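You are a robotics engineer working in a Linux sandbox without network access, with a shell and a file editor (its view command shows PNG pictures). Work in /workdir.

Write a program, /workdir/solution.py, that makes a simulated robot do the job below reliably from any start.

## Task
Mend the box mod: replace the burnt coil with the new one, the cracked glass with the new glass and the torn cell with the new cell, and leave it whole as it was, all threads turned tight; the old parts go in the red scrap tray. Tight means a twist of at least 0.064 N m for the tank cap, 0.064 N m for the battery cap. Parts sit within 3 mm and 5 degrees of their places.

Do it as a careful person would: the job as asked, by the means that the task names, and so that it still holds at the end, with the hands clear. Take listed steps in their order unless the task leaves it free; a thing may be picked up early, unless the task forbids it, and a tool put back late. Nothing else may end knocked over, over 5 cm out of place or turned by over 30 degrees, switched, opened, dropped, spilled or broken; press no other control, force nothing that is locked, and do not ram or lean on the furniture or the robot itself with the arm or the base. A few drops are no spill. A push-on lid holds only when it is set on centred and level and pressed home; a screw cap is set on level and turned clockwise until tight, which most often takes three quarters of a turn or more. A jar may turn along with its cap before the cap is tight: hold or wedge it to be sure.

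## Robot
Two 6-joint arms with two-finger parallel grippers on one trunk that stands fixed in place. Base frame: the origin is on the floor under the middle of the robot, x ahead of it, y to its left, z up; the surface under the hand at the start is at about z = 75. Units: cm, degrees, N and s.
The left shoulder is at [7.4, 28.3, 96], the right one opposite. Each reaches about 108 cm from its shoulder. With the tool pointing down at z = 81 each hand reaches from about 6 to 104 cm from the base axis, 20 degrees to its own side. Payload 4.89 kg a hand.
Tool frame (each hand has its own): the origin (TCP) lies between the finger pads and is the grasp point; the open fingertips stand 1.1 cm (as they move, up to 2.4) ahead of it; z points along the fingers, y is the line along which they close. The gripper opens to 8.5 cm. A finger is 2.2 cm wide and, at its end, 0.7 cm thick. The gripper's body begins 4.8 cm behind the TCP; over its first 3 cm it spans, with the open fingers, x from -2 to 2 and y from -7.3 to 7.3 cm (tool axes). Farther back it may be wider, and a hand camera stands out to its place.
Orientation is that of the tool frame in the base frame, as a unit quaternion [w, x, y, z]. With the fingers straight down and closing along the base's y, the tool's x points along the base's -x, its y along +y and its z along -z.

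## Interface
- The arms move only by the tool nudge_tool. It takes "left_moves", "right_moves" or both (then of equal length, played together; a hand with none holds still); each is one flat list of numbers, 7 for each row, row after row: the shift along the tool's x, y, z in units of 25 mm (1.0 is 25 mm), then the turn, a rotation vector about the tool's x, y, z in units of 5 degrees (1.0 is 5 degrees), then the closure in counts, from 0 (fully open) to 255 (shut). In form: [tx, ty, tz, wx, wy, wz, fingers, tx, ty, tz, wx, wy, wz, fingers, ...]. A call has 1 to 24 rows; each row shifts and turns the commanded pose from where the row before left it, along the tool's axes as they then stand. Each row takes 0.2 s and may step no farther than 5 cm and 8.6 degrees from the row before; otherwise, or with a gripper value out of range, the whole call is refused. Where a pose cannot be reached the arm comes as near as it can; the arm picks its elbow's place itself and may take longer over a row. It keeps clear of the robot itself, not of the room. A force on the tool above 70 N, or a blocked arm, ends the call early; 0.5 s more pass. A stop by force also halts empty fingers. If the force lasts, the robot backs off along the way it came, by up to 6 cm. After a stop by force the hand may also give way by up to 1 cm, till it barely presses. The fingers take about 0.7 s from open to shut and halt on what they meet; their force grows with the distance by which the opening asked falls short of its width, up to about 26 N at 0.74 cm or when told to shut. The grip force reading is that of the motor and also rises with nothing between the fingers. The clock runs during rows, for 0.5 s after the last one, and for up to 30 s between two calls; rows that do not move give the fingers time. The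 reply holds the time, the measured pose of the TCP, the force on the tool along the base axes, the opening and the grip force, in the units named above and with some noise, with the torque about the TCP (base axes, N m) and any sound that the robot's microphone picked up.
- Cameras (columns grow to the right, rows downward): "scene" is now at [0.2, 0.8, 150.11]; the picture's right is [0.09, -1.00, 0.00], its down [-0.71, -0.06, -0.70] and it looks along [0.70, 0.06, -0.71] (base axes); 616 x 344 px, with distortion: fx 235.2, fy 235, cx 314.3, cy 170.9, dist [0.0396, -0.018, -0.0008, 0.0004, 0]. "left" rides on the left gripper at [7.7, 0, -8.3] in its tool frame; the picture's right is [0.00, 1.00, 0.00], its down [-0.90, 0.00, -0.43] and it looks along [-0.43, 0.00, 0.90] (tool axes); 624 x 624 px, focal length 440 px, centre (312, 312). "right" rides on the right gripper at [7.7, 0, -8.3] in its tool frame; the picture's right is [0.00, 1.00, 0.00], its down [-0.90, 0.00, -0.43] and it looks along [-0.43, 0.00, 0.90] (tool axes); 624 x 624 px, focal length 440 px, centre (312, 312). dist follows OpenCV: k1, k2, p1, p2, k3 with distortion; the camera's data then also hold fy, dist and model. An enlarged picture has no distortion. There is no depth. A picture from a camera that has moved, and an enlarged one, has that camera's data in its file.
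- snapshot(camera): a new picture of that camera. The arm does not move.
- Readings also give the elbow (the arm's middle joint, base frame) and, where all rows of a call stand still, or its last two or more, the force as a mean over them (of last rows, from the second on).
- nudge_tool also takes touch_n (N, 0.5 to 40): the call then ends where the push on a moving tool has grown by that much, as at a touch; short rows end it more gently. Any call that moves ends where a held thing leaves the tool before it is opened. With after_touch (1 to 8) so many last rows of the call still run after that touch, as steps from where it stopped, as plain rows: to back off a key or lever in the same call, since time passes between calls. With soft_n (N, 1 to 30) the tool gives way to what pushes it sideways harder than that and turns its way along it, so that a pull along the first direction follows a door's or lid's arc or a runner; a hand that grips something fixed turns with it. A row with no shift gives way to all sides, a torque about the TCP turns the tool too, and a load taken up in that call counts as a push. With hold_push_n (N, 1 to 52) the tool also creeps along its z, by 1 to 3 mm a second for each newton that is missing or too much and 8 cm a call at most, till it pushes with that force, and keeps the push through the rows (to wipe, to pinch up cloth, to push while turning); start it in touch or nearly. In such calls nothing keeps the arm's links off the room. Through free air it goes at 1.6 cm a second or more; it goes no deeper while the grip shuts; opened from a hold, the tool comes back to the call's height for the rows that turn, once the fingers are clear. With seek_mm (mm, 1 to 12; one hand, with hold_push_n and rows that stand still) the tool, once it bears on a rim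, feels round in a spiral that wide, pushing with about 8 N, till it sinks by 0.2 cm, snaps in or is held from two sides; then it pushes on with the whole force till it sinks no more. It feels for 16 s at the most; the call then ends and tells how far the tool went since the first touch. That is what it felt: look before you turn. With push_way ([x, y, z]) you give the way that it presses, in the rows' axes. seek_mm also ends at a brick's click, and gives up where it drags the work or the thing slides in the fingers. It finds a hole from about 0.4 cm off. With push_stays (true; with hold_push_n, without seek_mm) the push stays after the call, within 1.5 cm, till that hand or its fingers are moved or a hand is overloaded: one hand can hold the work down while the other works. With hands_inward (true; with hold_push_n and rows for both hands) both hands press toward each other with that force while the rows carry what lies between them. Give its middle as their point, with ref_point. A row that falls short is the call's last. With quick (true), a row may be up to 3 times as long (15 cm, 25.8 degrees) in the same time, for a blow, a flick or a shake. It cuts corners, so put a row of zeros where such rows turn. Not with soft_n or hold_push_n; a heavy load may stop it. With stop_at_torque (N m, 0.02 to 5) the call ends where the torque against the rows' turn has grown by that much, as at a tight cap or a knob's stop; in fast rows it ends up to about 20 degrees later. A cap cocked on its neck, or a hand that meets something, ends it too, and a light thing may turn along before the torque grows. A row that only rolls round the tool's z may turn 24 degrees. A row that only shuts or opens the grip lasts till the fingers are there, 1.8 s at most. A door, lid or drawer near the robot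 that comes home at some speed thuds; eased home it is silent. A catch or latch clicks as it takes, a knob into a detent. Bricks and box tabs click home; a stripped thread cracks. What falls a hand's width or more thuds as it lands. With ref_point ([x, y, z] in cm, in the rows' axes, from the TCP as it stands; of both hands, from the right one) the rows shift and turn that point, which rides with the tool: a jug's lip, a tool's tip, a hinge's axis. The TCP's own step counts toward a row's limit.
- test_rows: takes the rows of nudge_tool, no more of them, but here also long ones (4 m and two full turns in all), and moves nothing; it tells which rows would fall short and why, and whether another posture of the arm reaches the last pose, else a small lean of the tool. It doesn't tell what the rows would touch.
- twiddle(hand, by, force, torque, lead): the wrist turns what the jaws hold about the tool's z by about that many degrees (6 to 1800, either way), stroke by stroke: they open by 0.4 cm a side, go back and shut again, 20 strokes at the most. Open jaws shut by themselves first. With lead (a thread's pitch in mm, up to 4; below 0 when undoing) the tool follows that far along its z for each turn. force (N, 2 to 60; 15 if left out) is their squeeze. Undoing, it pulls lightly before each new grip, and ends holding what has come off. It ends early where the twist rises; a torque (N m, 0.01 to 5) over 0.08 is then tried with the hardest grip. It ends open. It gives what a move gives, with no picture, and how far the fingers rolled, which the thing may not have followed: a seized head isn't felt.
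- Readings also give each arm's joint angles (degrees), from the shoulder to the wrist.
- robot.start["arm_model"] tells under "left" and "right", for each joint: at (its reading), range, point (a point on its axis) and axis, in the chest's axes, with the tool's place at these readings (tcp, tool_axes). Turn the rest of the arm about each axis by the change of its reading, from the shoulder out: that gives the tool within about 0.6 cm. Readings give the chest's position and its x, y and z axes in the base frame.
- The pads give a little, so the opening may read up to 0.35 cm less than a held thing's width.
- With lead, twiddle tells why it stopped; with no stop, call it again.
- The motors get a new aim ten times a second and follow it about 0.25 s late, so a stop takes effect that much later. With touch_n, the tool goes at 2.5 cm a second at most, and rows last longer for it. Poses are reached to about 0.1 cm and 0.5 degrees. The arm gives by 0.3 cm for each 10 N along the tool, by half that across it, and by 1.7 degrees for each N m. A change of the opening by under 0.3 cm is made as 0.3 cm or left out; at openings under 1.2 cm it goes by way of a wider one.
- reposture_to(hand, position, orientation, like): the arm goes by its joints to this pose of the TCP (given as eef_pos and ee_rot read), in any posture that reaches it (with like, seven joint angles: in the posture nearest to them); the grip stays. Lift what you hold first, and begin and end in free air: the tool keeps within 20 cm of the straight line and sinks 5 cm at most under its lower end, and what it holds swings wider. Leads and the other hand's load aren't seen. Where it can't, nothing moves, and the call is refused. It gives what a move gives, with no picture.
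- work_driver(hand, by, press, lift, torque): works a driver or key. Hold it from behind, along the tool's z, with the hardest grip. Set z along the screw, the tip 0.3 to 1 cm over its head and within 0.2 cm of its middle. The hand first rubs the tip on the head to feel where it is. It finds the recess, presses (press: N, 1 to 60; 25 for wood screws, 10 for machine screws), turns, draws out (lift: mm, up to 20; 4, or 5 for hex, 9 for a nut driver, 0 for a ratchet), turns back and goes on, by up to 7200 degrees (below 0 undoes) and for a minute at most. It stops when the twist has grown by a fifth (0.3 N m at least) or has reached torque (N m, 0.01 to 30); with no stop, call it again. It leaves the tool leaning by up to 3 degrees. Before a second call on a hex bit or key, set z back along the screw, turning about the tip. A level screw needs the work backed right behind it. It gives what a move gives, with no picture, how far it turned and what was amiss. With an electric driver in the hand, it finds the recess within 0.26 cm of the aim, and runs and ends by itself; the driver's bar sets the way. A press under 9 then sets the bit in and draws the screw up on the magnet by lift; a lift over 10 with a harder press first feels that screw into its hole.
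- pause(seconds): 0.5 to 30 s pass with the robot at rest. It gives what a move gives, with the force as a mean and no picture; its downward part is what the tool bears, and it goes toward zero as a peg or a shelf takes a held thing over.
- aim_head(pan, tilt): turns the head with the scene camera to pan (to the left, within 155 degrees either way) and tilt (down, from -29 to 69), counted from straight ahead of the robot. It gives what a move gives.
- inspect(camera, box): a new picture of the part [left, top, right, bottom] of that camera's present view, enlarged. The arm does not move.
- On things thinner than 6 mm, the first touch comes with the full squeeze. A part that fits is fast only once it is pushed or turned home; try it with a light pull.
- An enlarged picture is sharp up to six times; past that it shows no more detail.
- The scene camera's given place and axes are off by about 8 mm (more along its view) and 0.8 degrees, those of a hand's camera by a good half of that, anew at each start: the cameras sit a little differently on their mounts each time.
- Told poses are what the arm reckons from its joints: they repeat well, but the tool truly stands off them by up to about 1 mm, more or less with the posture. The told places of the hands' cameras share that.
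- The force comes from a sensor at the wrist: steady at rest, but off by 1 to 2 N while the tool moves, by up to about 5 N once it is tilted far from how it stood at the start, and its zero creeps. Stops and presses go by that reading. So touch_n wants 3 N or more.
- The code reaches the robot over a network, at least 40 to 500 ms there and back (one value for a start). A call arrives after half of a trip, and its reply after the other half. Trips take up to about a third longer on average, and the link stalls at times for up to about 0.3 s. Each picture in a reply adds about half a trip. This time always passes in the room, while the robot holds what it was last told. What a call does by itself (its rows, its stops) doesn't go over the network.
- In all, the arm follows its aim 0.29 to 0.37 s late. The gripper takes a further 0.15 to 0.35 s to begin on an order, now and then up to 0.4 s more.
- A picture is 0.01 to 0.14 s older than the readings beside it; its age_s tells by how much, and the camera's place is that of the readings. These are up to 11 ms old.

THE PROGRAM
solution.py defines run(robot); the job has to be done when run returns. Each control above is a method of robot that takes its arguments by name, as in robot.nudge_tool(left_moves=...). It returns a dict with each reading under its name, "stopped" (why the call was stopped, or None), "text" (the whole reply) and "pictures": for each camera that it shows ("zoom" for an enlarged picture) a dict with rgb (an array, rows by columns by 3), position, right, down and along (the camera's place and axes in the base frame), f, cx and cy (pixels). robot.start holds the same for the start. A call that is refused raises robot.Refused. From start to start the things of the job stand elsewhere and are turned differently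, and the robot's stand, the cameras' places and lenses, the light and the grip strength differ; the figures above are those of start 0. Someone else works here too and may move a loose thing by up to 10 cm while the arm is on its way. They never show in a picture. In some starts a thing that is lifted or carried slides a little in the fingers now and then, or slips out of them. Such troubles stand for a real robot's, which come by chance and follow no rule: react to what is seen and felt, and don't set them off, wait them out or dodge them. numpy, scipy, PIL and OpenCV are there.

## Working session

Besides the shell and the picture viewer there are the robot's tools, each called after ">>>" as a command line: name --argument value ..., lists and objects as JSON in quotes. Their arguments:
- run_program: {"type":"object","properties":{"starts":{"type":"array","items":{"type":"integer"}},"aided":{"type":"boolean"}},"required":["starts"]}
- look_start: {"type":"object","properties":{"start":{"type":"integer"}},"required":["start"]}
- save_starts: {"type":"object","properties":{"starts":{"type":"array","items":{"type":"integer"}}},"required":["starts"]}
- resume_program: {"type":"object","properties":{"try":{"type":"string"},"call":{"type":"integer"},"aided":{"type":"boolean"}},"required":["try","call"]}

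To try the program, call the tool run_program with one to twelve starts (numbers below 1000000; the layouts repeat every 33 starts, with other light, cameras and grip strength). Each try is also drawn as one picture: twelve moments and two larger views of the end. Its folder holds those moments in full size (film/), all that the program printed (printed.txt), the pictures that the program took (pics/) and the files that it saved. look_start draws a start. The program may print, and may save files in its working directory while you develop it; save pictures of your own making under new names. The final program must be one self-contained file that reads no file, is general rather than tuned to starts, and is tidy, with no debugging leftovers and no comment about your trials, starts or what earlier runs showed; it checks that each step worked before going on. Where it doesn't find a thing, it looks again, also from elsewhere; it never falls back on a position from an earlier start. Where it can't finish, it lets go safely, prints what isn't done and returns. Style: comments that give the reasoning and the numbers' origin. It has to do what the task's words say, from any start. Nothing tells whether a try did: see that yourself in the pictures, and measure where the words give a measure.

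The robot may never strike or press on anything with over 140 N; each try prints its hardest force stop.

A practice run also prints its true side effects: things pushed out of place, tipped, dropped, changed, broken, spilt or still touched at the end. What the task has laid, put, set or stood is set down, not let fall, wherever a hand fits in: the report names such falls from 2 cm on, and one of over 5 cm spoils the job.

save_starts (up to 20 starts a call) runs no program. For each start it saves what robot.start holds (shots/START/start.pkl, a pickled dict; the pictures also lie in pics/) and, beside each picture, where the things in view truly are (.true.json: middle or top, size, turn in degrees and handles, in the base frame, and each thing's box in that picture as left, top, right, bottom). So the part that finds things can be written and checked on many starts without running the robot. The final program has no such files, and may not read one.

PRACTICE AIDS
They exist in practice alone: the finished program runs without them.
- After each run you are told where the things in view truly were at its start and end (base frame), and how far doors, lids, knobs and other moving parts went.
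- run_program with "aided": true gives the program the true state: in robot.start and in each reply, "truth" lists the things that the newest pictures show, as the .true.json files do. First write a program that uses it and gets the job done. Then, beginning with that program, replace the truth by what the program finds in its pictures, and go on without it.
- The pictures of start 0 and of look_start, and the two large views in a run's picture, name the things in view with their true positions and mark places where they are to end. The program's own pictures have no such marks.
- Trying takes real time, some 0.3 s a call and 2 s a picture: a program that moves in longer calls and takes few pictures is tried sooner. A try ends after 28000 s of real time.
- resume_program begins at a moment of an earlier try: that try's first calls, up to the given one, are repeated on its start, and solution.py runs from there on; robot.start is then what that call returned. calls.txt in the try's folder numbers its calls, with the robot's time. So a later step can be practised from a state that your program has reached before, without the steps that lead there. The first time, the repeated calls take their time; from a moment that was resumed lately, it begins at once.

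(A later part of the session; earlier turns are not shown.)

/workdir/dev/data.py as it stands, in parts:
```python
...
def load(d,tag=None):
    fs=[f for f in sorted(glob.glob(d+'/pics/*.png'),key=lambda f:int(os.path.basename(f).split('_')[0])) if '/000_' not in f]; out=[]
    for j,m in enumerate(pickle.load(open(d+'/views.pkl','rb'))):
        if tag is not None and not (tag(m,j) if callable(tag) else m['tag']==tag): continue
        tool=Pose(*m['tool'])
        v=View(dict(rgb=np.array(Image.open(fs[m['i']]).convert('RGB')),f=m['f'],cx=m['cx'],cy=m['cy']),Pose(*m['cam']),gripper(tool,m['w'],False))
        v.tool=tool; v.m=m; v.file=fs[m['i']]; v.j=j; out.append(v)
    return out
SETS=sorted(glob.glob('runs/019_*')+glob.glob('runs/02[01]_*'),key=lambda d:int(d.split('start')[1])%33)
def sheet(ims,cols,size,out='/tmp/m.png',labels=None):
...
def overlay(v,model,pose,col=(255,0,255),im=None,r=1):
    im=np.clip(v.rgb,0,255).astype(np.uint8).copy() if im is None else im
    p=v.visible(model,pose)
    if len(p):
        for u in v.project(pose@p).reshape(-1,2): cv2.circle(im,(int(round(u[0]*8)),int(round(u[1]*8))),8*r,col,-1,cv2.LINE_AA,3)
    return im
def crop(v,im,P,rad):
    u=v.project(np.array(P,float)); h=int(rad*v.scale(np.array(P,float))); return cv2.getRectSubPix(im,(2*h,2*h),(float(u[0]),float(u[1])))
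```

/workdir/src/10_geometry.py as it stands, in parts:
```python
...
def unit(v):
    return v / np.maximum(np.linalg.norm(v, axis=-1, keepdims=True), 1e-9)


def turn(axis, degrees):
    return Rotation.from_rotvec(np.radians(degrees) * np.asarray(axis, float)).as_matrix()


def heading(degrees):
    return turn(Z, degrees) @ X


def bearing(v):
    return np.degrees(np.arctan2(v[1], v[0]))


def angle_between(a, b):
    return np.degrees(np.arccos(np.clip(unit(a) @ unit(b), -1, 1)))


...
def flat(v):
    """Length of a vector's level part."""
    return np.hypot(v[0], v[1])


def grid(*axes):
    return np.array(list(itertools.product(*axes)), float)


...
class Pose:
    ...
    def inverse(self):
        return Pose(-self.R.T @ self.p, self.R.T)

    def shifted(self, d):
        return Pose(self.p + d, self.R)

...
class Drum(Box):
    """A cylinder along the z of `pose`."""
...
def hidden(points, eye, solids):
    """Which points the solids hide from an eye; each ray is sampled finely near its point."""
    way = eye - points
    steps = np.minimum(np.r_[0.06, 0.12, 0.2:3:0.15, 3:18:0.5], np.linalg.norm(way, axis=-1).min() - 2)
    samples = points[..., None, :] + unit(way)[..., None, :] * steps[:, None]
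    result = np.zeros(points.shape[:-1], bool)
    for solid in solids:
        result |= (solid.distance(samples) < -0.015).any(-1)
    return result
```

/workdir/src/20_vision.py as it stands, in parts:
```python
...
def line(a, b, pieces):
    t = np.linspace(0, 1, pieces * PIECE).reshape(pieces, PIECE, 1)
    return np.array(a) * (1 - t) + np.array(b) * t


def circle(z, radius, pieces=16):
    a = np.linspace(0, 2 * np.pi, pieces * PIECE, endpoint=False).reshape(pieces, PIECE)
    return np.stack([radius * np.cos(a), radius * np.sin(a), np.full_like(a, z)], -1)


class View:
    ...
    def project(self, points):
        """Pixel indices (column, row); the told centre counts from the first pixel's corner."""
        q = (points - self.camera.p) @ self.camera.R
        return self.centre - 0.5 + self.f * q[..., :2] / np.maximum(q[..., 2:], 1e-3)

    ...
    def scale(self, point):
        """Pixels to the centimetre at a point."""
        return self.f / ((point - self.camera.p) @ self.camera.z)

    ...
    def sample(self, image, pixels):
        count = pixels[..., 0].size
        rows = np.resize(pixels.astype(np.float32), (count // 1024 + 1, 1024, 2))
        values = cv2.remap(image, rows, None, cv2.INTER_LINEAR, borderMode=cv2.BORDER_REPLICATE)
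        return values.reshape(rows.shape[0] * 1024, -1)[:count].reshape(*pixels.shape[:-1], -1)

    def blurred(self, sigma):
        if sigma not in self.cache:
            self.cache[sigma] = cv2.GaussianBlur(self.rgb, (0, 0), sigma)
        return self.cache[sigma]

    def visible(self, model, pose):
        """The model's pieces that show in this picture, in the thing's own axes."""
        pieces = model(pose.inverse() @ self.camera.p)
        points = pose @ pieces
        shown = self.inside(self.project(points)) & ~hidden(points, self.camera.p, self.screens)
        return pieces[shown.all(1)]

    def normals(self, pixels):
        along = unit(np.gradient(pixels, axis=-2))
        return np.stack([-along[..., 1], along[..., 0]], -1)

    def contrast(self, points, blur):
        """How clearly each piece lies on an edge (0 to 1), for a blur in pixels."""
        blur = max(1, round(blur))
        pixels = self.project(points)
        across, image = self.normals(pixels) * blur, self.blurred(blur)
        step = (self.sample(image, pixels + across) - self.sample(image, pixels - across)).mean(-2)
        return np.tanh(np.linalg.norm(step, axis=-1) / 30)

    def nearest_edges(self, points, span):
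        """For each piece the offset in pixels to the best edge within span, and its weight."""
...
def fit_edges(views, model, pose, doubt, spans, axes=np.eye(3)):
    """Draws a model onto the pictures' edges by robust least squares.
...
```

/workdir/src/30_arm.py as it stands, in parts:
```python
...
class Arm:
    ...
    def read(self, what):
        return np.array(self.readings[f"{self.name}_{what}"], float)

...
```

View /tmp/m.png

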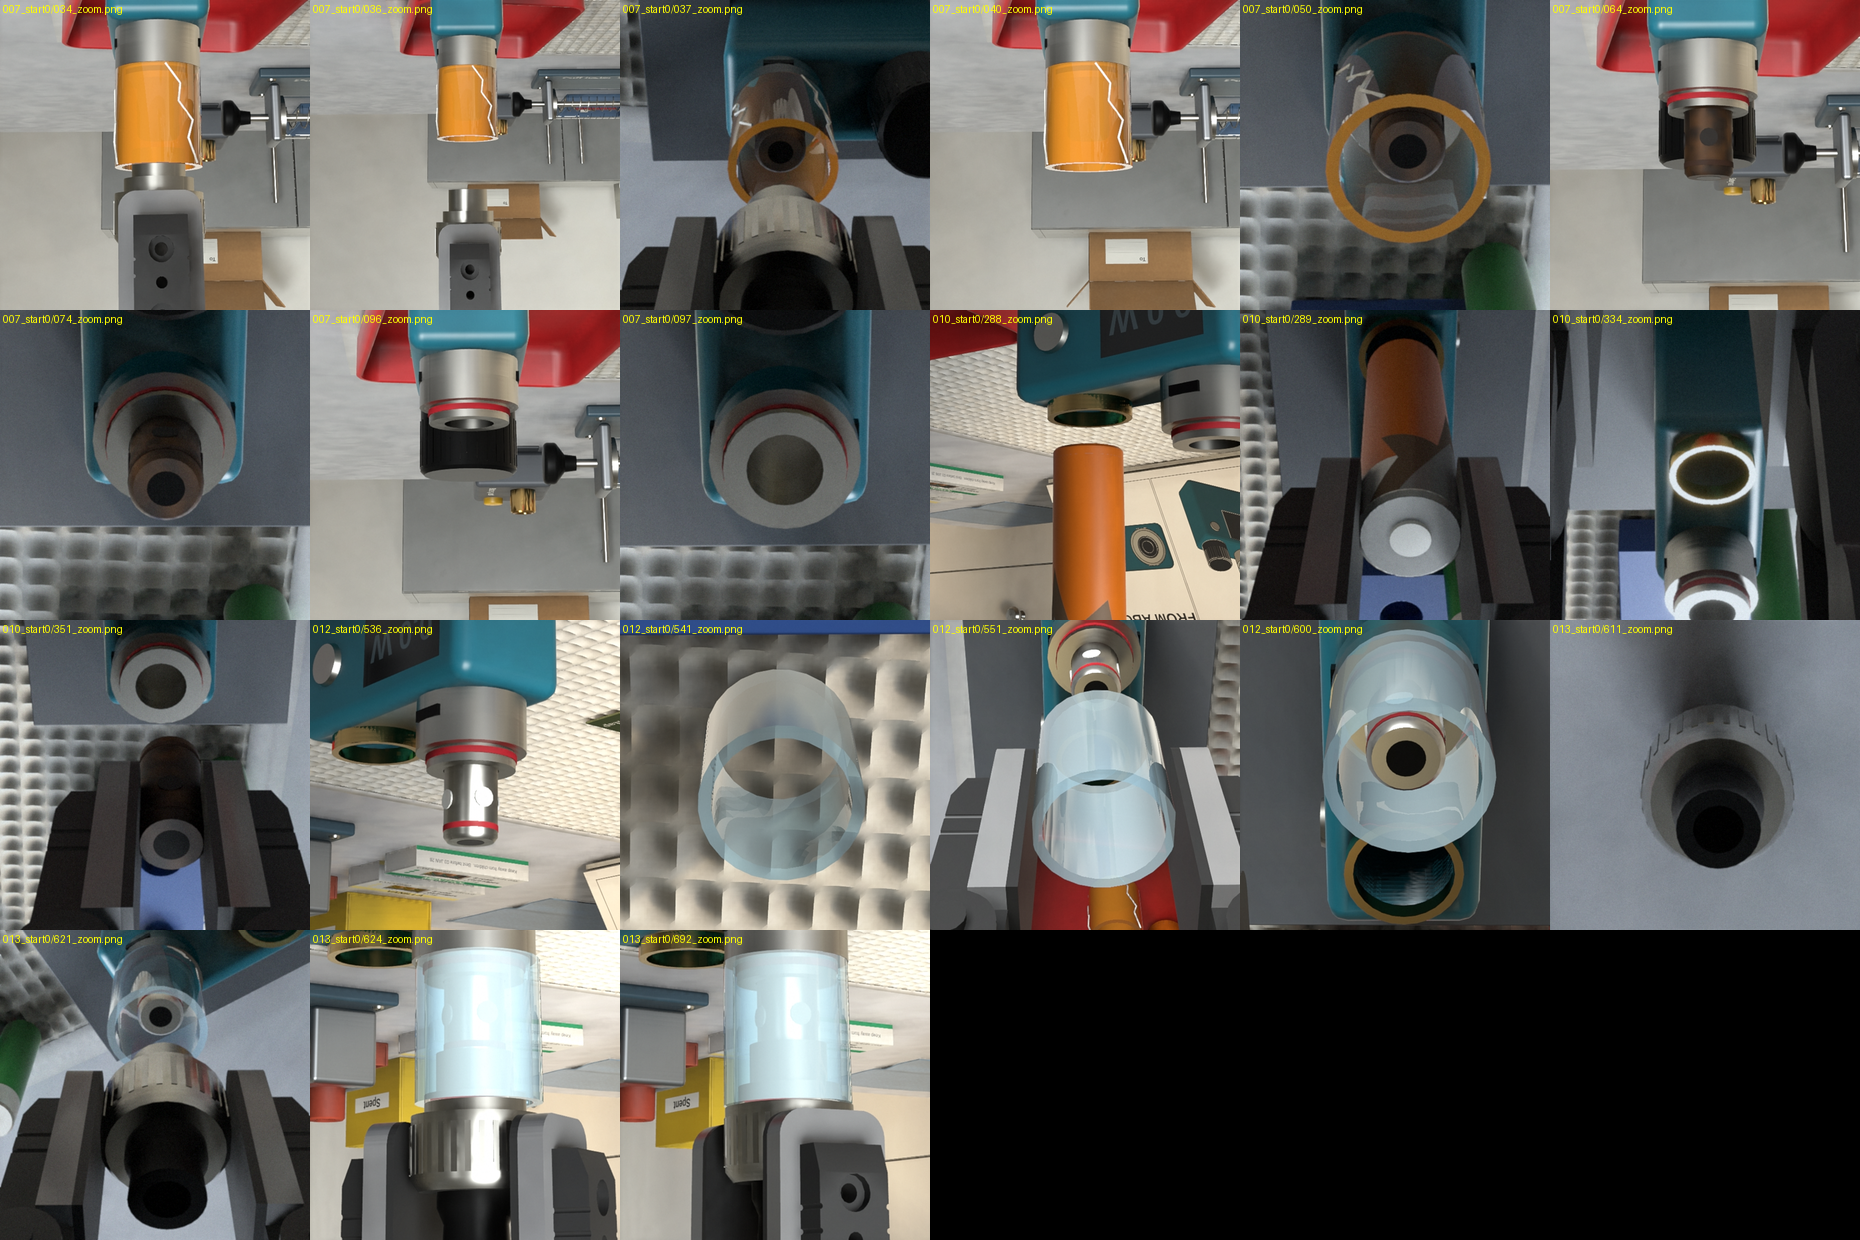

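```bash
cd /workdir; cat > src/40_things.py <<'E'


# ---------------------------------------------------------------- the things and how to find them

def ramp(value, low, high):
    return np.clip((value - low) / (high - low), 0, 1)


def colour_map(view, name):
    """How much each pixel has of a colour (0 to 1).

    Colours are log ratios against green, counted from the bright grey of table and mat,
    which takes out shade and the camera's colour cast."""
    if "tints" not in view.cache:
        logs = np.log(view.blurred(1.2) + 10)
        tints = np.dstack([logs[..., 0] - logs[..., 1], logs[..., 2] - logs[..., 1], logs[..., 1]])
        grey = tints[np.abs(tints[..., :2]).max(-1) < 0.35]
        if len(grey) > 500:
            tints -= np.median(grey[grey[:, 2] >= np.percentile(grey[:, 2], 60)], 0)
        view.cache["tints"] = np.moveaxis(tints, -1, 0)
    if name not in view.cache:
        red, blue, light = view.cache["tints"]
        view.cache[name] = np.float32({
            "red": lambda: ramp(np.minimum(red, red + 1.5 * blue), 0.15, 0.55),
            "orange": lambda: ramp(np.minimum(1.5 * red, -blue), 0.08, 0.35),
            "green": lambda: ramp(np.minimum(-red, -blue), 0.1, 0.4),
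            "teal": lambda: ramp(-red - 1.2 * np.abs(blue), 0.15, 0.5),
            "blue": lambda: ramp(np.minimum(blue, -3 * red), 0.25, 0.45),
            "black": lambda: ramp(-light, 0.9, 1.6) * ramp(np.maximum(np.abs(red), np.abs(blue)), 0.5, 0.3),
            "pale blue": lambda: (ramp(-red, 0.02, 0.14) * ramp(blue, -0.02, 0.04) * ramp(blue, 0.55, 0.35)
                                  * ramp(light, -1.1, -0.7)),
        }[name]())
    return view.cache[name]


class Shape:
    """A turned part.  Its profile runs from bottom to top as (z, radius), z counted from its middle;
    a colour after a corner is that of the band from there to the next corner."""

    def __init__(self, profile, hollow=False):
        self.profile, self.hollow = profile, hollow
        self.bands = [(a[0], a[1], b[0], b[1], a[2] if len(a) > 2 else None) for a, b in zip(profile, profile[1:])]
        self.half = max(corner[0] for corner in profile)
        self.radius = max(corner[1] for corner in profile)
        self.colour = next((band[4] for band in self.bands if band[4]), None)

    def solids(self, pose):
        return [Drum(pose, z0, z1, min(r0, r1)) for z0, r0, z1, r1, _ in self.bands if z1 > z0]

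    def unhidden(self, points, eye):
        return ~hidden(points, eye, [] if self.hollow else self.solids(Pose()))

    def edges(self, eye):
        pieces = [circle(z, r, int(6 + 10 * r)) for z, r, *_ in self.profile if r > 0]
        for z0, r0, z1, r1, _ in self.bands:
            if z1 - z0 > 0.45 and flat(eye) > 2 * r0:
                for side in (-1, 1):
                    out = heading(bearing(eye) + side * np.degrees(np.arccos(r0 / flat(eye))))
                    pieces.append(line(r0 * out + z0 * Z, r1 * out + z1 * Z, int((z1 - z0) / 0.4) + 1))
        pieces = np.concatenate(pieces)
        return pieces[self.unhidden(pieces, eye).all(1)]

    def paint(self, eye):
        """Spots on the bands of the main colour that face an eye."""
        spots = []
        for z0, r0, z1, r1, colour in self.bands:
            if colour == self.colour:
                count = int(np.hypot(z1 - z0, r1 - r0) / 0.5) + 1
                for t in (np.arange(count) + 0.5) / count:
                    ring = circle(z0 + t * (z1 - z0), r0 + t * (r1 - r0), 4).reshape(-1, 3)
                    normal = unit((z1 - z0) * unit(ring * [1, 1, 0]) + (r0 - r1) * Z)
                    spots.append(ring[(normal * unit(eye - ring)).sum(1) > 0.45])
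        spots = np.concatenate(spots)
        return spots[self.unhidden(spots, eye)]


def coil_shape(body, ring):
    return Shape([(-1.3, 0), (-1.3, 0.48), (-1.18, 0.6, body), (-1.0, 0.61, ring), (-0.87, 0.61, body),
                  (0.87, 0.61, ring), (1.0, 0.61, body), (1.18, 0.6), (1.3, 0.48), (1.3, 0.31), (1.3, 0)])


def glass_shape(tint):
    return Shape([(-1.4, 1.04, tint), (-1.4, 1.25, tint), (1.4, 1.25, tint), (1.4, 1.04)], hollow=True)


def cell_shape(sleeve):
    return Shape([(-3.25, 0), (-3.25, 0.9, sleeve), (1.85, 0.9), (3.15, 0.9), (3.15, 0.33), (3.25, 0.33), (3.25, 0)])


TANK_CAP = Shape([(-1.9, 0), (-1.9, 0.7), (-1.1, 0.7), (-1.1, 1.0), (-0.7, 1.0), (-0.7, 1.25), (0.6, 1.25),
                  (0.6, 0.8, "black"), (0.8, 0.62, "black"), (1.9, 0.62, "black"), (1.9, 0.35, "black"), (1.9, 0)])
BATTERY_CAP = Shape([(-1.15, 0, "black"), (-1.15, 1.35, "black"), (1.15, 1.35, "black"), (1.15, 0)])


def likeness(views, shape, pose, blur, shifts=np.zeros((1, 3)), turns=np.eye(3)[None]):
    """How well the pictures show the shape, by edges and by colour (each 0 to 1), at each
    of many small changes of a pose; blur is in cm."""
    edges, paint = [], []
    for view in views:
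        def placed(points):
            return np.einsum("nij,mj->nmi", turns @ pose.R, points.reshape(-1, 3)) + (pose.p + shifts)[:, None]
        pieces = view.visible(shape.edges, pose)[:, ::2]
        spots = view.visible(lambda eye: shape.paint(eye)[:, None], pose)
        if len(pieces):
            points = placed(pieces)
            edges.append(view.contrast(points.reshape(len(points), *pieces.shape), blur * view.scale(pose.p)))
        if len(spots):
            paint.append(view.sample(colour_map(view, shape.colour), view.project(placed(spots)))[..., 0])
    return tuple(np.hstack(found).mean(1) if found else np.zeros(len(shifts)) for found in (edges, paint))


def polish(views, shape, pose, spread, tilt):
    """Improves a pose by ever narrower scatters of trials; returns its score and the pose."""
    scatter = np.random.default_rng(1)
    for size in (1, 0.7, 0.5, 0.3, 0.2):
        steps = scatter.normal(size=(200, 5)) * size * np.r_[np.ones(3) * spread, tilt, tilt]
        turns = Rotation.from_rotvec(steps[:, 3:] @ pose.R.T[:2], degrees=True).as_matrix()
        score = sum(likeness(views, shape, pose, 0.02 + 0.05 * size, steps[:, :3], turns))
        step = steps[np.argsort(score)[-6:]].mean(0)
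        pose = Pose(pose.p + step[:3], turn(step[3:] @ pose.R.T[:2], 1) @ pose.R)
    return score.max(), pose


def search(views, shape, around, spread, levels):
    """The best pose for a shape that stands or lies on one of the levels, near a point."""
    rests = [(np.eye(3), shape.half), (turn(X, 180), shape.half)]
    rests += [(turn(Z, yaw) @ turn(Y, 90), shape.radius) for yaw in range(0, 360, 15)]
    steps = np.arange(-spread, spread + 0.01, 0.2)
    shifts, trials = grid(steps, steps, [0]), []
    for level, (R, height) in itertools.product(levels, rests):
        pose = Pose((around[0], around[1], level + height), R)
        score = sum(likeness(views, shape, pose, 0.09, shifts))
        trials.append((score.max(), pose.shifted(shifts[np.argmax(score)])))
    trials.sort(key=lambda trial: -trial[0])
    pose = max((polish(views, shape, pose, 0.13, 5) for _, pose in trials[:4]), key=lambda trial: trial[0])[1]
    return fit_edges(views, shape.edges, pose, (0.1, 0.1, 0.1, 4, 4, 0), (0.08, 0.05, 0.04, 0.04), pose.R)


def ports_show(views, pose):
    """How clearly a coil's round ports show on its upper half: they mark the end that belongs up."""
    total = 0
    for view in views:
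        eye, disc = pose.inverse() @ view.camera.p, circle(0, 0.2, 8)
        ports = [np.stack([np.sqrt(0.36 - disc[..., 0] ** 2), disc[..., 0], disc[..., 1] + 0.42], -1) @ turn(Z, a).T
                 for a in bearing(eye) + np.arange(-50, 51, 3)]
        points = pose @ (np.array(ports) + np.arange(-0.06, 0.07, 0.03)[:, None, None, None, None] * Z)
        total += np.sort(view.contrast(points, 0.02 * view.scale(pose.p)), -1)[..., :6].mean(-1).max()
    return total / len(views)
E
cat > dev/t_search.py <<'E'
exec(open('dev/data.py').read())
n=sys.argv[1]; shape={'new coil':coil_shape(None,'red'),'new glass':glass_shape('pale blue'),'new cell':cell_shape('green')}[n]
ims=[];L=[];out={}
for d in SETS:
    vs=load(d,n); P=vs[0].m['point']; t=time.time()
    pose,found=search(vs,shape,P+[.7,-.9,0],1.6,[75.15,76.7])
    e,p=likeness(vs,shape,pose,.03); x=''
    if n=='new coil':
        a,b=ports_show(vs,pose),ports_show(vs,pose@Pose(R=turn(X,180))); x=f'ports {a:.2f} {b:.2f}'
        if b>a: pose=pose@Pose(R=turn(X,180))
    print(d.split('start')[1].rjust(2),pose.p-P,'el %.1f az %.0f'%(90-angle_between(pose.z,Z),bearing(pose.z)),'found %.2f e %.2f p %.2f t %.1f'%(found,e[0],p[0],time.time()-t),x)
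    ims.append(crop(vs[1],overlay(vs[1],shape.edges,pose),P,shape.half+1)); L.append(d.split('start')[1]); out[d]=(pose.p,pose.R)
pickle.dump(out,open(f'/tmp/{n}.pkl','wb')); sheet(ims,7,260,labels=L,out=f'/tmp/{n[4:]}.png')
E
export OMP_NUM_THREADS=1 OPENBLAS_NUM_THREADS=1; (python3 dev/t_search.py 'new coil' > /tmp/o1 2>&1 &  python3 dev/t_search.py 'new glass' > /tmp/o2 2>&1; wait); python3 dev/t_search.py 'new cell' >/tmp/o3 2>&1; paste /tmp/o1; cat /tmp/o2 /tmp/o3
```

```text
Traceback (most recent call last):
  File "/workdir/dev/t_search.py", line 6, in <module>
    pose,found=search(vs,shape,P+[.7,-.9,0],1.6,[75.15,76.7])
               ~~~~~~^^^^^^^^^^^^^^^^^^^^^^^^^^^^^^^^^^^^^^^^
  File "<string>", line 554, in search
  File "<string>", line 525, in likeness
  File "<string>", line 189, in visible
  File "<string>", line 525, in <lambda>
  File "<string>", line 496, in paint
  File "<string>", line 473, in unhidden
  File "<string>", line 122, in hidden
ValueError: zero-size array to reduction operation minimum which has no identity
33 [ 0.01 -0.01 -0.  ] el -90.0 az 54 found 0.91 e 0.71 p 0.88 t 4.1 
 1 [-0.02  0.02 -0.13] el -0.1 az -91 found 0.82 e 0.57 p 0.97 t 4.1 
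 2 [ 0.04 -0.14 -0.03] el -89.9 az -75 found 0.86 e 0.66 p 0.95 t 4.2 
 3 [ 0.01  0.05 -0.01] el 90.0 az -17 found 0.67 e 0.63 p 0.97 t 4.1 
 4 [0.01 0.08 0.01] el -0.0 az -177 found 0.83 e 0.50 p 0.94 t 4.0 
 5 [-0.03 -0.07 -0.01] el 0.1 az 178 found 0.76 e 0.55 p 0.92 t 3.9 
 6 [0.   0.06 0.01] el 89.9 az 64 found 0.81 e 0.58 p 1.00 t 3.9 
 7 [-0.08  0.09  0.04] el 89.9 az -59 found 0.92 e 0.69 p 0.97 t 3.8 
 8 [0.1  0.08 0.18] el -89.9 az 10 found 0.67 e 0.51 p 0.79 t 3.6 
 9 [-0.01  0.11  0.08] el 89.6 az 133 found 0.90 e 0.67 p 1.00 t 3.7 
10 [-0.07 -0.05  0.  ] el 88.8 az 147 found 0.56 e 0.52 p 1.00 t 3.9 
11 [-0.01 -0.03  0.  ] el -89.9 az -39 found 0.80 e 0.57 p 1.00 t 3.6 
12 [-0.03 -0.07  0.08] el 89.8 az 119 found 0.87 e 0.59 p 1.00 t 3.6 
13 [0.01 0.04 0.09] el -89.8 az -27 found 0.83 e 0.60 p 1.00 t 3.8 
14 [ 0.17 -0.2   0.09] el 0.0 az -34 found 0.80 e 0.65 p 0.97 t 4.5 
15 [ 0.   -0.02  0.04] el 90.0 az 105 found 0.86 e 0.66 p 1.00 t 4.2 
16 [-0.09  0.07  0.07] el -81.7 az 10 found 0.49 e 0.52 p 0.97 t 3.8 
17 [0.1  0.03 0.01] el 0.0 az 175 found 0.79 e 0.59 p 0.97 t 3.9 
18 [-0.06  0.08 -0.02] el -89.9 az 29 found 0.65 e 0.47 p 0.91 t 3.7 
19 [0.   0.01 0.03] el -89.9 az -55 found 0.79 e 0.58 p 1.00 t 3.7 
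Traceback (most recent call last):
  File "/workdir/dev/t_search.py", line 6, in <module>
    pose,found=search(vs,shape,P+[.7,-.9,0],1.6,[75.15,76.7])
               ~~~~~~^^^^^^^^^^^^^^^^^^^^^^^^^^^^^^^^^^^^^^^^
  File "<string>", line 554, in search
  File "<string>", line 525, in likeness
  File "<string>", line 189, in visible
  File "<string>", line 525, in <lambda>
  File "<string>", line 496, in paint
  File "<string>", line 473, in unhidden
  File "<string>", line 122, in hidden
ValueError: zero-size array to reduction operation minimum which has no identity
```

```bash
cd /workdir; sed -i 's/np.linalg.norm(way, axis=-1).min() - 2)/np.linalg.norm(way, axis=-1).min(initial=99) - 2)/' src/10_geometry.py
python3 - <<'E'
s=open('src/20_vision.py').read()
s=s.replace("""        count = pixels[..., 0].size
        rows = np.resize(pixels.astype(np.float32), (count // 1024 + 1, 1024, 2))
""","""        count = pixels[..., 0].size
        rows = np.resize(pixels.astype(np.float32), (count // 1024 + 1, 1024, 2))    # remap limits its sides
""")
open('src/20_vision.py','w').write(s)
E
export OMP_NUM_THREADS=1 OPENBLAS_NUM_THREADS=1; (python3 dev/t_search.py 'new coil' > /tmp/o1 2>&1 &  python3 dev/t_search.py 'new cell' > /tmp/o3 2>&1; wait);  cat /tmp/o1 /tmp/o3; python3 -c "
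from PIL import Image
a=[Image.open(f'/tmp/{n}.png') for n in('coil','glass')]; M=Image.new('RGB',(1820,1560)); M.paste(a[0],(0,0)); M.paste(a[1],(0,780)); M.save('/tmp/m.png')"
```

```text
33 [ 0.02  0.03 -0.01] el 1.7 az -18 found 0.72 e 0.69 p 0.86 t 8.7 ports 0.98 0.36
 1 [-0.04 -0.08  0.  ] el 1.4 az -107 found 0.61 e 0.60 p 0.73 t 8.7 ports 0.48 0.97
 2 [ 0.01 -0.07  0.04] el 4.2 az -15 found 0.68 e 0.77 p 0.98 t 8.5 ports 0.61 0.67
 3 [-0.01  0.01  0.09] el -5.0 az -160 found 0.71 e 0.76 p 0.74 t 7.1 ports 0.70 0.55
 4 [0.01 0.   0.04] el 1.2 az -34 found 0.73 e 0.65 p 0.68 t 7.7 ports 0.38 0.97
 5 [-0.08 -0.01  0.07] el -0.8 az -166 found 0.64 e 0.64 p 0.74 t 6.7 ports 0.89 0.66
 6 [-0.04  0.09  0.08] el 2.1 az 2 found 0.71 e 0.69 p 0.80 t 6.7 ports 0.92 0.61
 7 [-0.05  0.09 -0.01] el 0.4 az -73 found 0.72 e 0.65 p 0.59 t 5.5 ports 0.95 0.31
 8 [ 0.18  0.09 -0.32] el 6.6 az -19 found 0.66 e 0.67 p 0.77 t 6.9 ports 0.86 0.26
 9 [0.14 0.03 2.12] el -86.0 az -69 found 0.41 e 0.43 p 0.25 t 6.1 ports 0.52 0.48
10 [-0.11  0.04 -0.18] el -3.9 az -91 found 0.61 e 0.61 p 0.94 t 6.0 ports 0.93 0.46
11 [0.06 0.04 0.15] el 0.9 az 130 found 0.76 e 0.74 p 0.59 t 7.6 ports 0.75 0.48
12 [-0.01 -0.07  0.15] el 1.4 az 86 found 0.69 e 0.71 p 0.76 t 7.3 ports 0.62 0.52
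13 [ 0.06 -0.03  0.12] el -0.7 az 113 found 0.78 e 0.70 p 0.81 t 6.7 ports 0.98 0.25
14 [-0.02 -0.03  0.07] el -4.6 az -151 found 0.64 e 0.76 p 0.96 t 6.7 ports 0.49 0.75
15 [-0.06 -0.02  0.02] el 1.2 az 49 found 0.75 e 0.78 p 0.73 t 6.1 ports 0.68 0.42
16 [0.05 0.08 0.06] el -0.3 az 165 found 0.74 e 0.79 p 0.54 t 6.9 ports 0.70 0.55
17 [ 0.08 -0.01  0.13] el 5.9 az -20 found 0.69 e 0.72 p 0.78 t 6.2 ports 0.27 0.99
18 [-0.08  0.05 -0.12] el 5.5 az 26 found 0.65 e 0.69 p 0.75 t 6.9 ports 0.69 0.70
19 [0.02 0.03 0.02] el 0.3 az 161 found 0.76 e 0.74 p 0.53 t 6.4 ports 0.67 0.55
33 [ 1.99  0.02 -2.06] el 0.8 az -0 found 0.44 e 0.48 p 0.30 t 4.6 
 1 [ 2.32  0.32 -2.05] el 0.3 az 9 found 0.41 e 0.46 p 0.28 t 4.7 
 2 [ 0.09 -0.09  0.01] el 89.6 az 138 found 0.77 e 0.79 p 0.00 t 4.9 
 3 [-0.04  0.06 -0.01] el 0.3 az 180 found 0.70 e 0.69 p 0.96 t 5.1 
 4 [-0.98 -0.49  1.57] el -86.4 az 100 found 0.20 e 0.15 p 0.00 t 4.9 
 5 [-0.04  0.01  0.07] el 89.6 az 138 found 0.75 e 0.76 p 0.00 t 4.6 
 6 [-0.83 -1.24 -2.58] el -2.6 az -131 found 0.39 e 0.42 p 0.34 t 5.4 
 7 [-0.05  0.15 -0.01] el 0.8 az 173 found 0.63 e 0.66 p 0.98 t 6.6 
 8 [ 2.    0.1  -2.65] el 3.9 az -1 found 0.46 e 0.59 p 0.36 t 6.0 
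 9 [-0.03  0.64 -0.17] el -87.4 az 108 found 0.46 e 0.49 p 0.00 t 4.7 
10 [-0.11 -0.03  0.04] el 89.8 az 83 found 0.80 e 0.80 p 0.00 t 4.7 
11 [ 0.01 -0.07 -0.11] el 0.8 az 177 found 0.76 e 0.69 p 0.96 t 4.9 
12 [ 2.37 -0.23 -2.04] el 8.7 az -0 found 0.35 e 0.46 p 0.33 t 4.8 
13 [ 0.03 -0.03  0.12] el 89.7 az -98 found 0.77 e 0.76 p 0.00 t 5.1 
14 [ 1.92 -1.76 -2.15] el 21.5 az -50 found 0.38 e 0.43 p 0.29 t 4.7 
15 [0.   0.01 0.05] el 89.8 az 125 found 0.77 e 0.75 p 0.00 t 5.9 
16 [ 1.84  0.35 -2.39] el 0.7 az 15 found 0.32 e 0.41 p 0.36 t 6.2 
17 [-0.06  0.53 -0.16] el -86.3 az 75 found 0.46 e 0.48 p 1.00 t 5.1 
18 [-0.06  0.03 -0.05] el 89.9 az 2 found 0.70 e 0.75 p 0.00 t 5.1 
19 [ 1.77 -1.51 -2.12] el 15.4 az -47 found 0.33 e 0.39 p 0.34 t 4.7 
```

View /tmp/m.png

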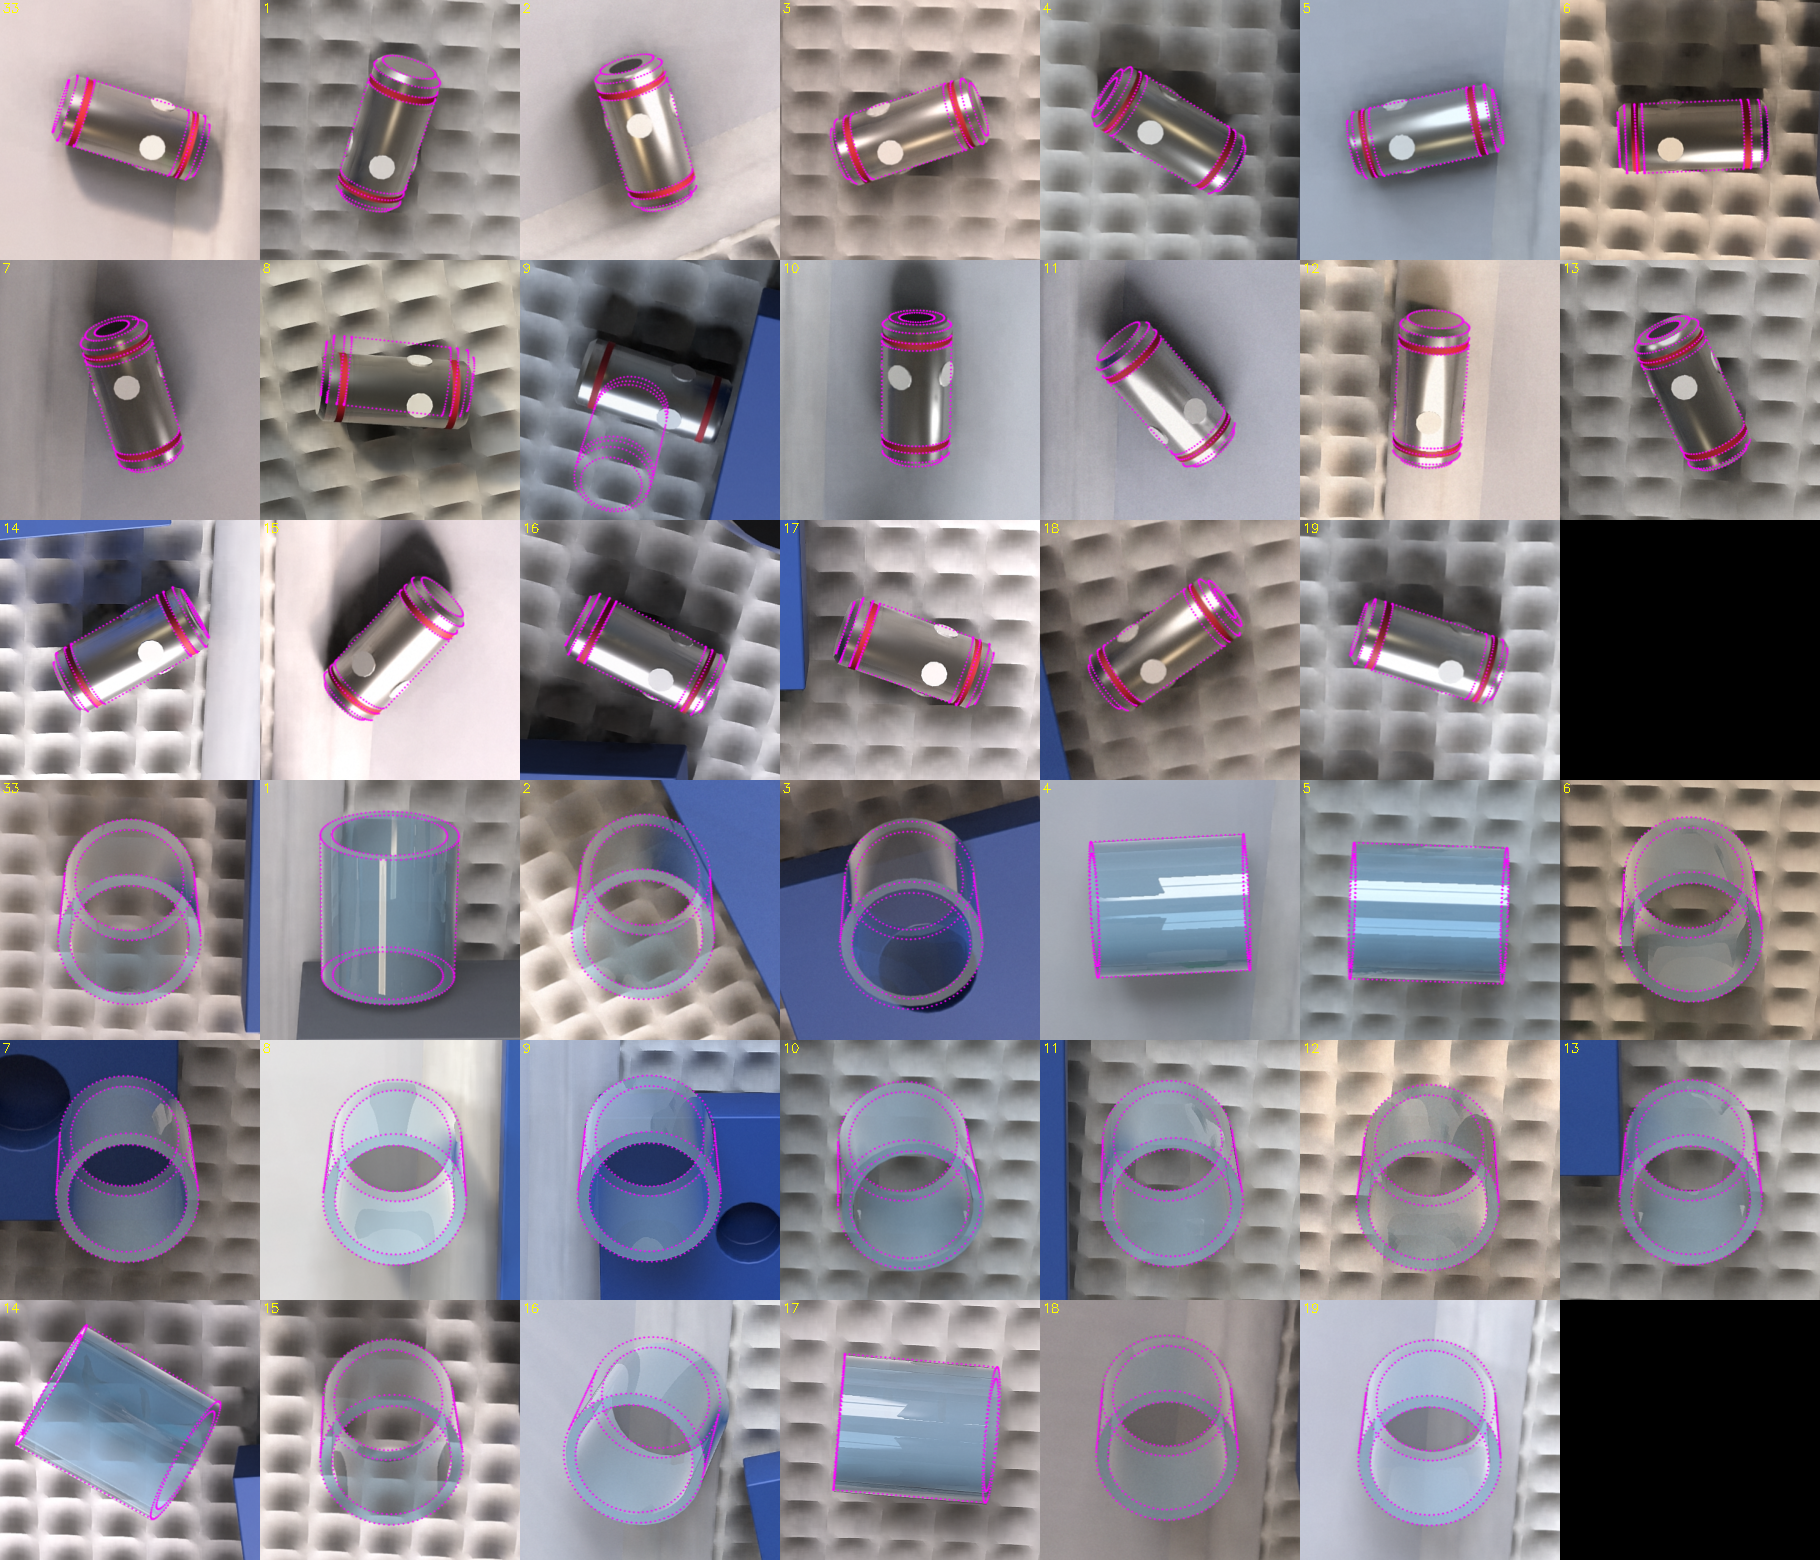

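```bash
cd /workdir; python3 - <<'E'
s=open('src/40_things.py').read()
s=s.replace(".sum(1) > 0.45])",".sum(1) > 0.2])")
s=s.replace("""def colour_map(view, name):
    \"\"\"How much each pixel has of a colour (0 to 1).
""","""def colour_map(view, name, grown=0):
    \"\"\"How much each pixel has of a colour (0 to 1), spread outward by `grown` pixels.
""")
s=s.replace("""        }[name]())
    return view.cache[name]
""","""        }[name]())
    if (name, grown) not in view.cache:
        view.cache[name, grown] = cv2.dilate(view.cache[name], np.ones((2 * grown + 1,) * 2))
    return view.cache[name, grown]
""")
s=s.replace("""            paint.append(view.sample(colour_map(view, shape.colour), view.project(placed(spots)))[..., 0])""",
"""            colour = colour_map(view, shape.colour, int(0.8 * blur * view.scale(pose.p)))
            paint.append(view.sample(colour, view.project(placed(spots)))[..., 0])""")
open('src/40_things.py','w').write(s)
E
cat >> dev/data.py <<'E'
def dims(cases,shape,span=.06):
    """cases: [(views,pose)] -> suggested corrections of each corner"""
    for z,r,*_ in shape.profile:
        if r<=0: continue
        A=[];g=[];w=[]
        for vs,pose in cases:
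            for v in vs:
                def m(eye):
                    c=circle(z,r,16); return c[shape.unhidden(c,eye).all(1)]
                p=v.visible(m,pose)
                if not len(p): continue
                sc=v.scale(pose.p); u=v.project(pose@p); gap,wt=v.nearest_edges(pose@p,max(2,round(span*sc)))
                J=[((v.project(pose@(p+.01*d))-u)*v.normals(u)).sum(-1).mean(-1)/(.01*sc) for d in(Z,unit(p*[1,1,0]))]
                A.append(np.array(J).T); g.append(gap/sc); w.append(wt)
        if not A: print('  ',z,r,'unseen'); continue
        A,g,w=np.vstack(A),np.hstack(g),np.hstack(w); x=np.zeros(2)
        for s in(.04,.03,.02,.015,.01,.01,.01):
            t=w/(s*s+(g-A@x)**2)**2*s*s; x=np.linalg.solve((A.T*t)@A+np.eye(2)*400,A.T@(t*g))
        print('   (%.2f,%.2f) -> (%.3f,%.3f) n %d share %.2f'%(z,r,z+x[0],r+x[1],len(g),np.mean(w*(abs(g-A@x)<.015))))
E
cat > dev/t_dims.py <<'E'
exec(open('dev/data.py').read())
for n,shape in {'new coil':coil_shape(None,'red'),'new glass':glass_shape('pale blue'),'new cell':cell_shape('green')}.items():
    P=pickle.load(open(f'/tmp/{n}.pkl','rb')); cases=[]
    for d in SETS:
        vs=load(d,n); pose,f=fit_edges(vs,shape.edges,Pose(*P[d]),(.1,.1,.1,3,3,0),(.05,.04,.03),P[d][1])
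        if f>.55 and np.linalg.norm(pose.p-vs[0].m['point'])<.25: cases.append((vs,pose))
    print(n,len(cases)); dims(cases,shape,.09)
E
export OMP_NUM_THREADS=1 OPENBLAS_NUM_THREADS=1; python3 dev/t_search.py 'new cell' | cut -c1-80; python3 dev/t_dims.py
```

```text
33 [ 0.02 -0.01  0.02] el 89.7 az -146 found 0.79 e 0.79 p 0.81 t 6.2 
 1 [-0.02 -0.03  0.13] el 89.8 az 132 found 0.73 e 0.75 p 0.80 t 6.0 
 2 [ 0.09 -0.09  0.01] el 89.6 az 138 found 0.77 e 0.79 p 0.95 t 6.5 
 3 [-0.05  0.06 -0.01] el 0.4 az 180 found 0.68 e 0.69 p 0.96 t 6.4 
 4 [0.07 0.03 0.07] el 89.8 az 162 found 0.74 e 0.76 p 0.83 t 6.4 
 5 [-0.04  0.01  0.07] el 89.6 az 138 found 0.75 e 0.76 p 0.92 t 6.7 
 6 [-0.01  0.07  0.06] el 89.8 az -131 found 0.71 e 0.75 p 0.83 t 6.7 
 7 [-0.05  0.15 -0.02] el 0.4 az 172 found 0.67 e 0.64 p 0.99 t 6.8 
 8 [0.04 0.05 0.07] el 89.6 az -163 found 0.69 e 0.79 p 0.96 t 6.8 
 9 [0.04 0.1  0.1 ] el 89.9 az 42 found 0.74 e 0.80 p 0.85 t 6.6 
10 [-0.11 -0.03  0.04] el 89.8 az 91 found 0.80 e 0.80 p 0.96 t 5.1 
11 [ 0.01 -0.07 -0.11] el 0.8 az 177 found 0.75 e 0.69 p 0.97 t 6.0 
12 [-0.   -0.06  0.06] el 89.7 az 125 found 0.82 e 0.80 p 0.96 t 6.5 
13 [ 0.03 -0.03  0.12] el 89.7 az -98 found 0.77 e 0.76 p 0.81 t 6.6 
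14 [ 0.16 -0.23  0.18] el 89.7 az 180 found 0.78 e 0.80 p 0.75 t 6.6 
15 [0.   0.01 0.05] el 89.8 az 125 found 0.80 e 0.75 p 0.54 t 6.0 
16 [-0.05 -0.    0.04] el 89.6 az -164 found 0.75 e 0.77 p 0.95 t 5.3 
17 [0.08 0.01 0.15] el 89.6 az 162 found 0.81 e 0.78 p 0.91 t 6.1 
18 [-0.06  0.03 -0.04] el 89.9 az 6 found 0.70 e 0.75 p 0.84 t 5.1 
19 [ 0.06 -0.04  0.07] el 89.8 az 125 found 0.69 e 0.76 p 0.90 t 6.8 
new coil 17
   (-1.30,0.48) -> (-1.299,0.501) n 424 share 0.60
   (-1.18,0.60) -> (-1.195,0.604) n 344 share 0.69
   (-1.00,0.61) -> (-0.998,0.609) n 306 share 0.82
   (-0.87,0.61) -> (-0.871,0.606) n 302 share 0.80
   (0.87,0.61) -> (0.882,0.605) n 292 share 0.27
   (1.00,0.61) -> (0.968,0.624) n 297 share 0.31
   (1.18,0.60) -> (1.201,0.600) n 326 share 0.38
   (1.30,0.48) -> (1.301,0.501) n 387 share 0.62
   (1.30,0.31) -> (1.306,0.305) n 246 share 0.69
new glass 17
   (-1.40,1.04) -> (-1.404,1.050) n 544 share 0.69
   (-1.40,1.25) -> (-1.404,1.245) n 544 share 0.73
   (1.40,1.25) -> (1.403,1.246) n 544 share 0.69
   (1.40,1.04) -> (1.402,1.050) n 544 share 0.68
new cell 19
   (-3.25,0.90) -> (-3.244,0.893) n 302 share 0.56
   (1.85,0.90) -> (1.895,0.876) n 310 share 0.26
   (3.15,0.90) -> (3.125,0.908) n 584 share 0.45
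   (3.15,0.33) -> (3.178,0.341) n 345 share 0.57
   (3.25,0.33) -> (3.261,0.339) n 590 share 0.67
```

```bash
cd /workdir; cat > /tmp/a.py <<'E'
exec(open('dev/data.py').read())
for n,r,col,zs in(('new coil',.6,'red',np.arange(-1.3,1.3,.01)),('new cell',.9,'green',np.arange(1,3.3,.01))):
  P=pickle.load(open(f'/tmp/{n}.pkl','rb')); out=[]
  for d in SETS:
    pose=Pose(*P[d])
    for v in load(d,n):
        e=pose.inverse()@v.camera.p
        if abs(e[2])>flat(e)*.5 : continue
        pts=np.array([r*heading(bearing(e)+a)+zs[:,None]*Z for a in range(-25,26,5)])
        l=np.log(v.sample(v.blurred(.7),v.project(pose@pts)).mean(0)+10); c=l[:,0]-l[:,1] if col=='red' else l[:,1]-l[:,0]
        m=c>(c.max()+np.median(c[-30:]))/2; out.append(zs[1:][np.diff(m)].round(2))
  print(n,*out[:16])
E
python3 /tmp/a.py
```

```text
new coil [-0.99 -0.86  0.94  1.07] [-0.99 -0.87  0.94  1.09] [-0.99 -0.87  0.97  1.09] [-0.99 -0.86  0.95  1.08] [-1.02 -0.9   0.89  1.01] [-0.98 -0.88  0.9   1.03] [-1.   -0.9   0.88  0.99] [-1.08 -0.97  0.88  1.  ] [-0.98 -0.86  0.95  1.07] [-0.99 -0.87  0.96  1.09] [-1.   -0.89  0.94  1.05] [-0.99 -0.89  0.95  1.07] [-0.98 -0.85  0.93  1.06] [-0.99 -0.87  0.96  1.08] [-0.99 -0.87  0.96  1.08] [-1.   -0.88  0.95  1.08]
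new cell [2.03] [2.02] [1.99] [2.02] [2.03] [2.03]
```

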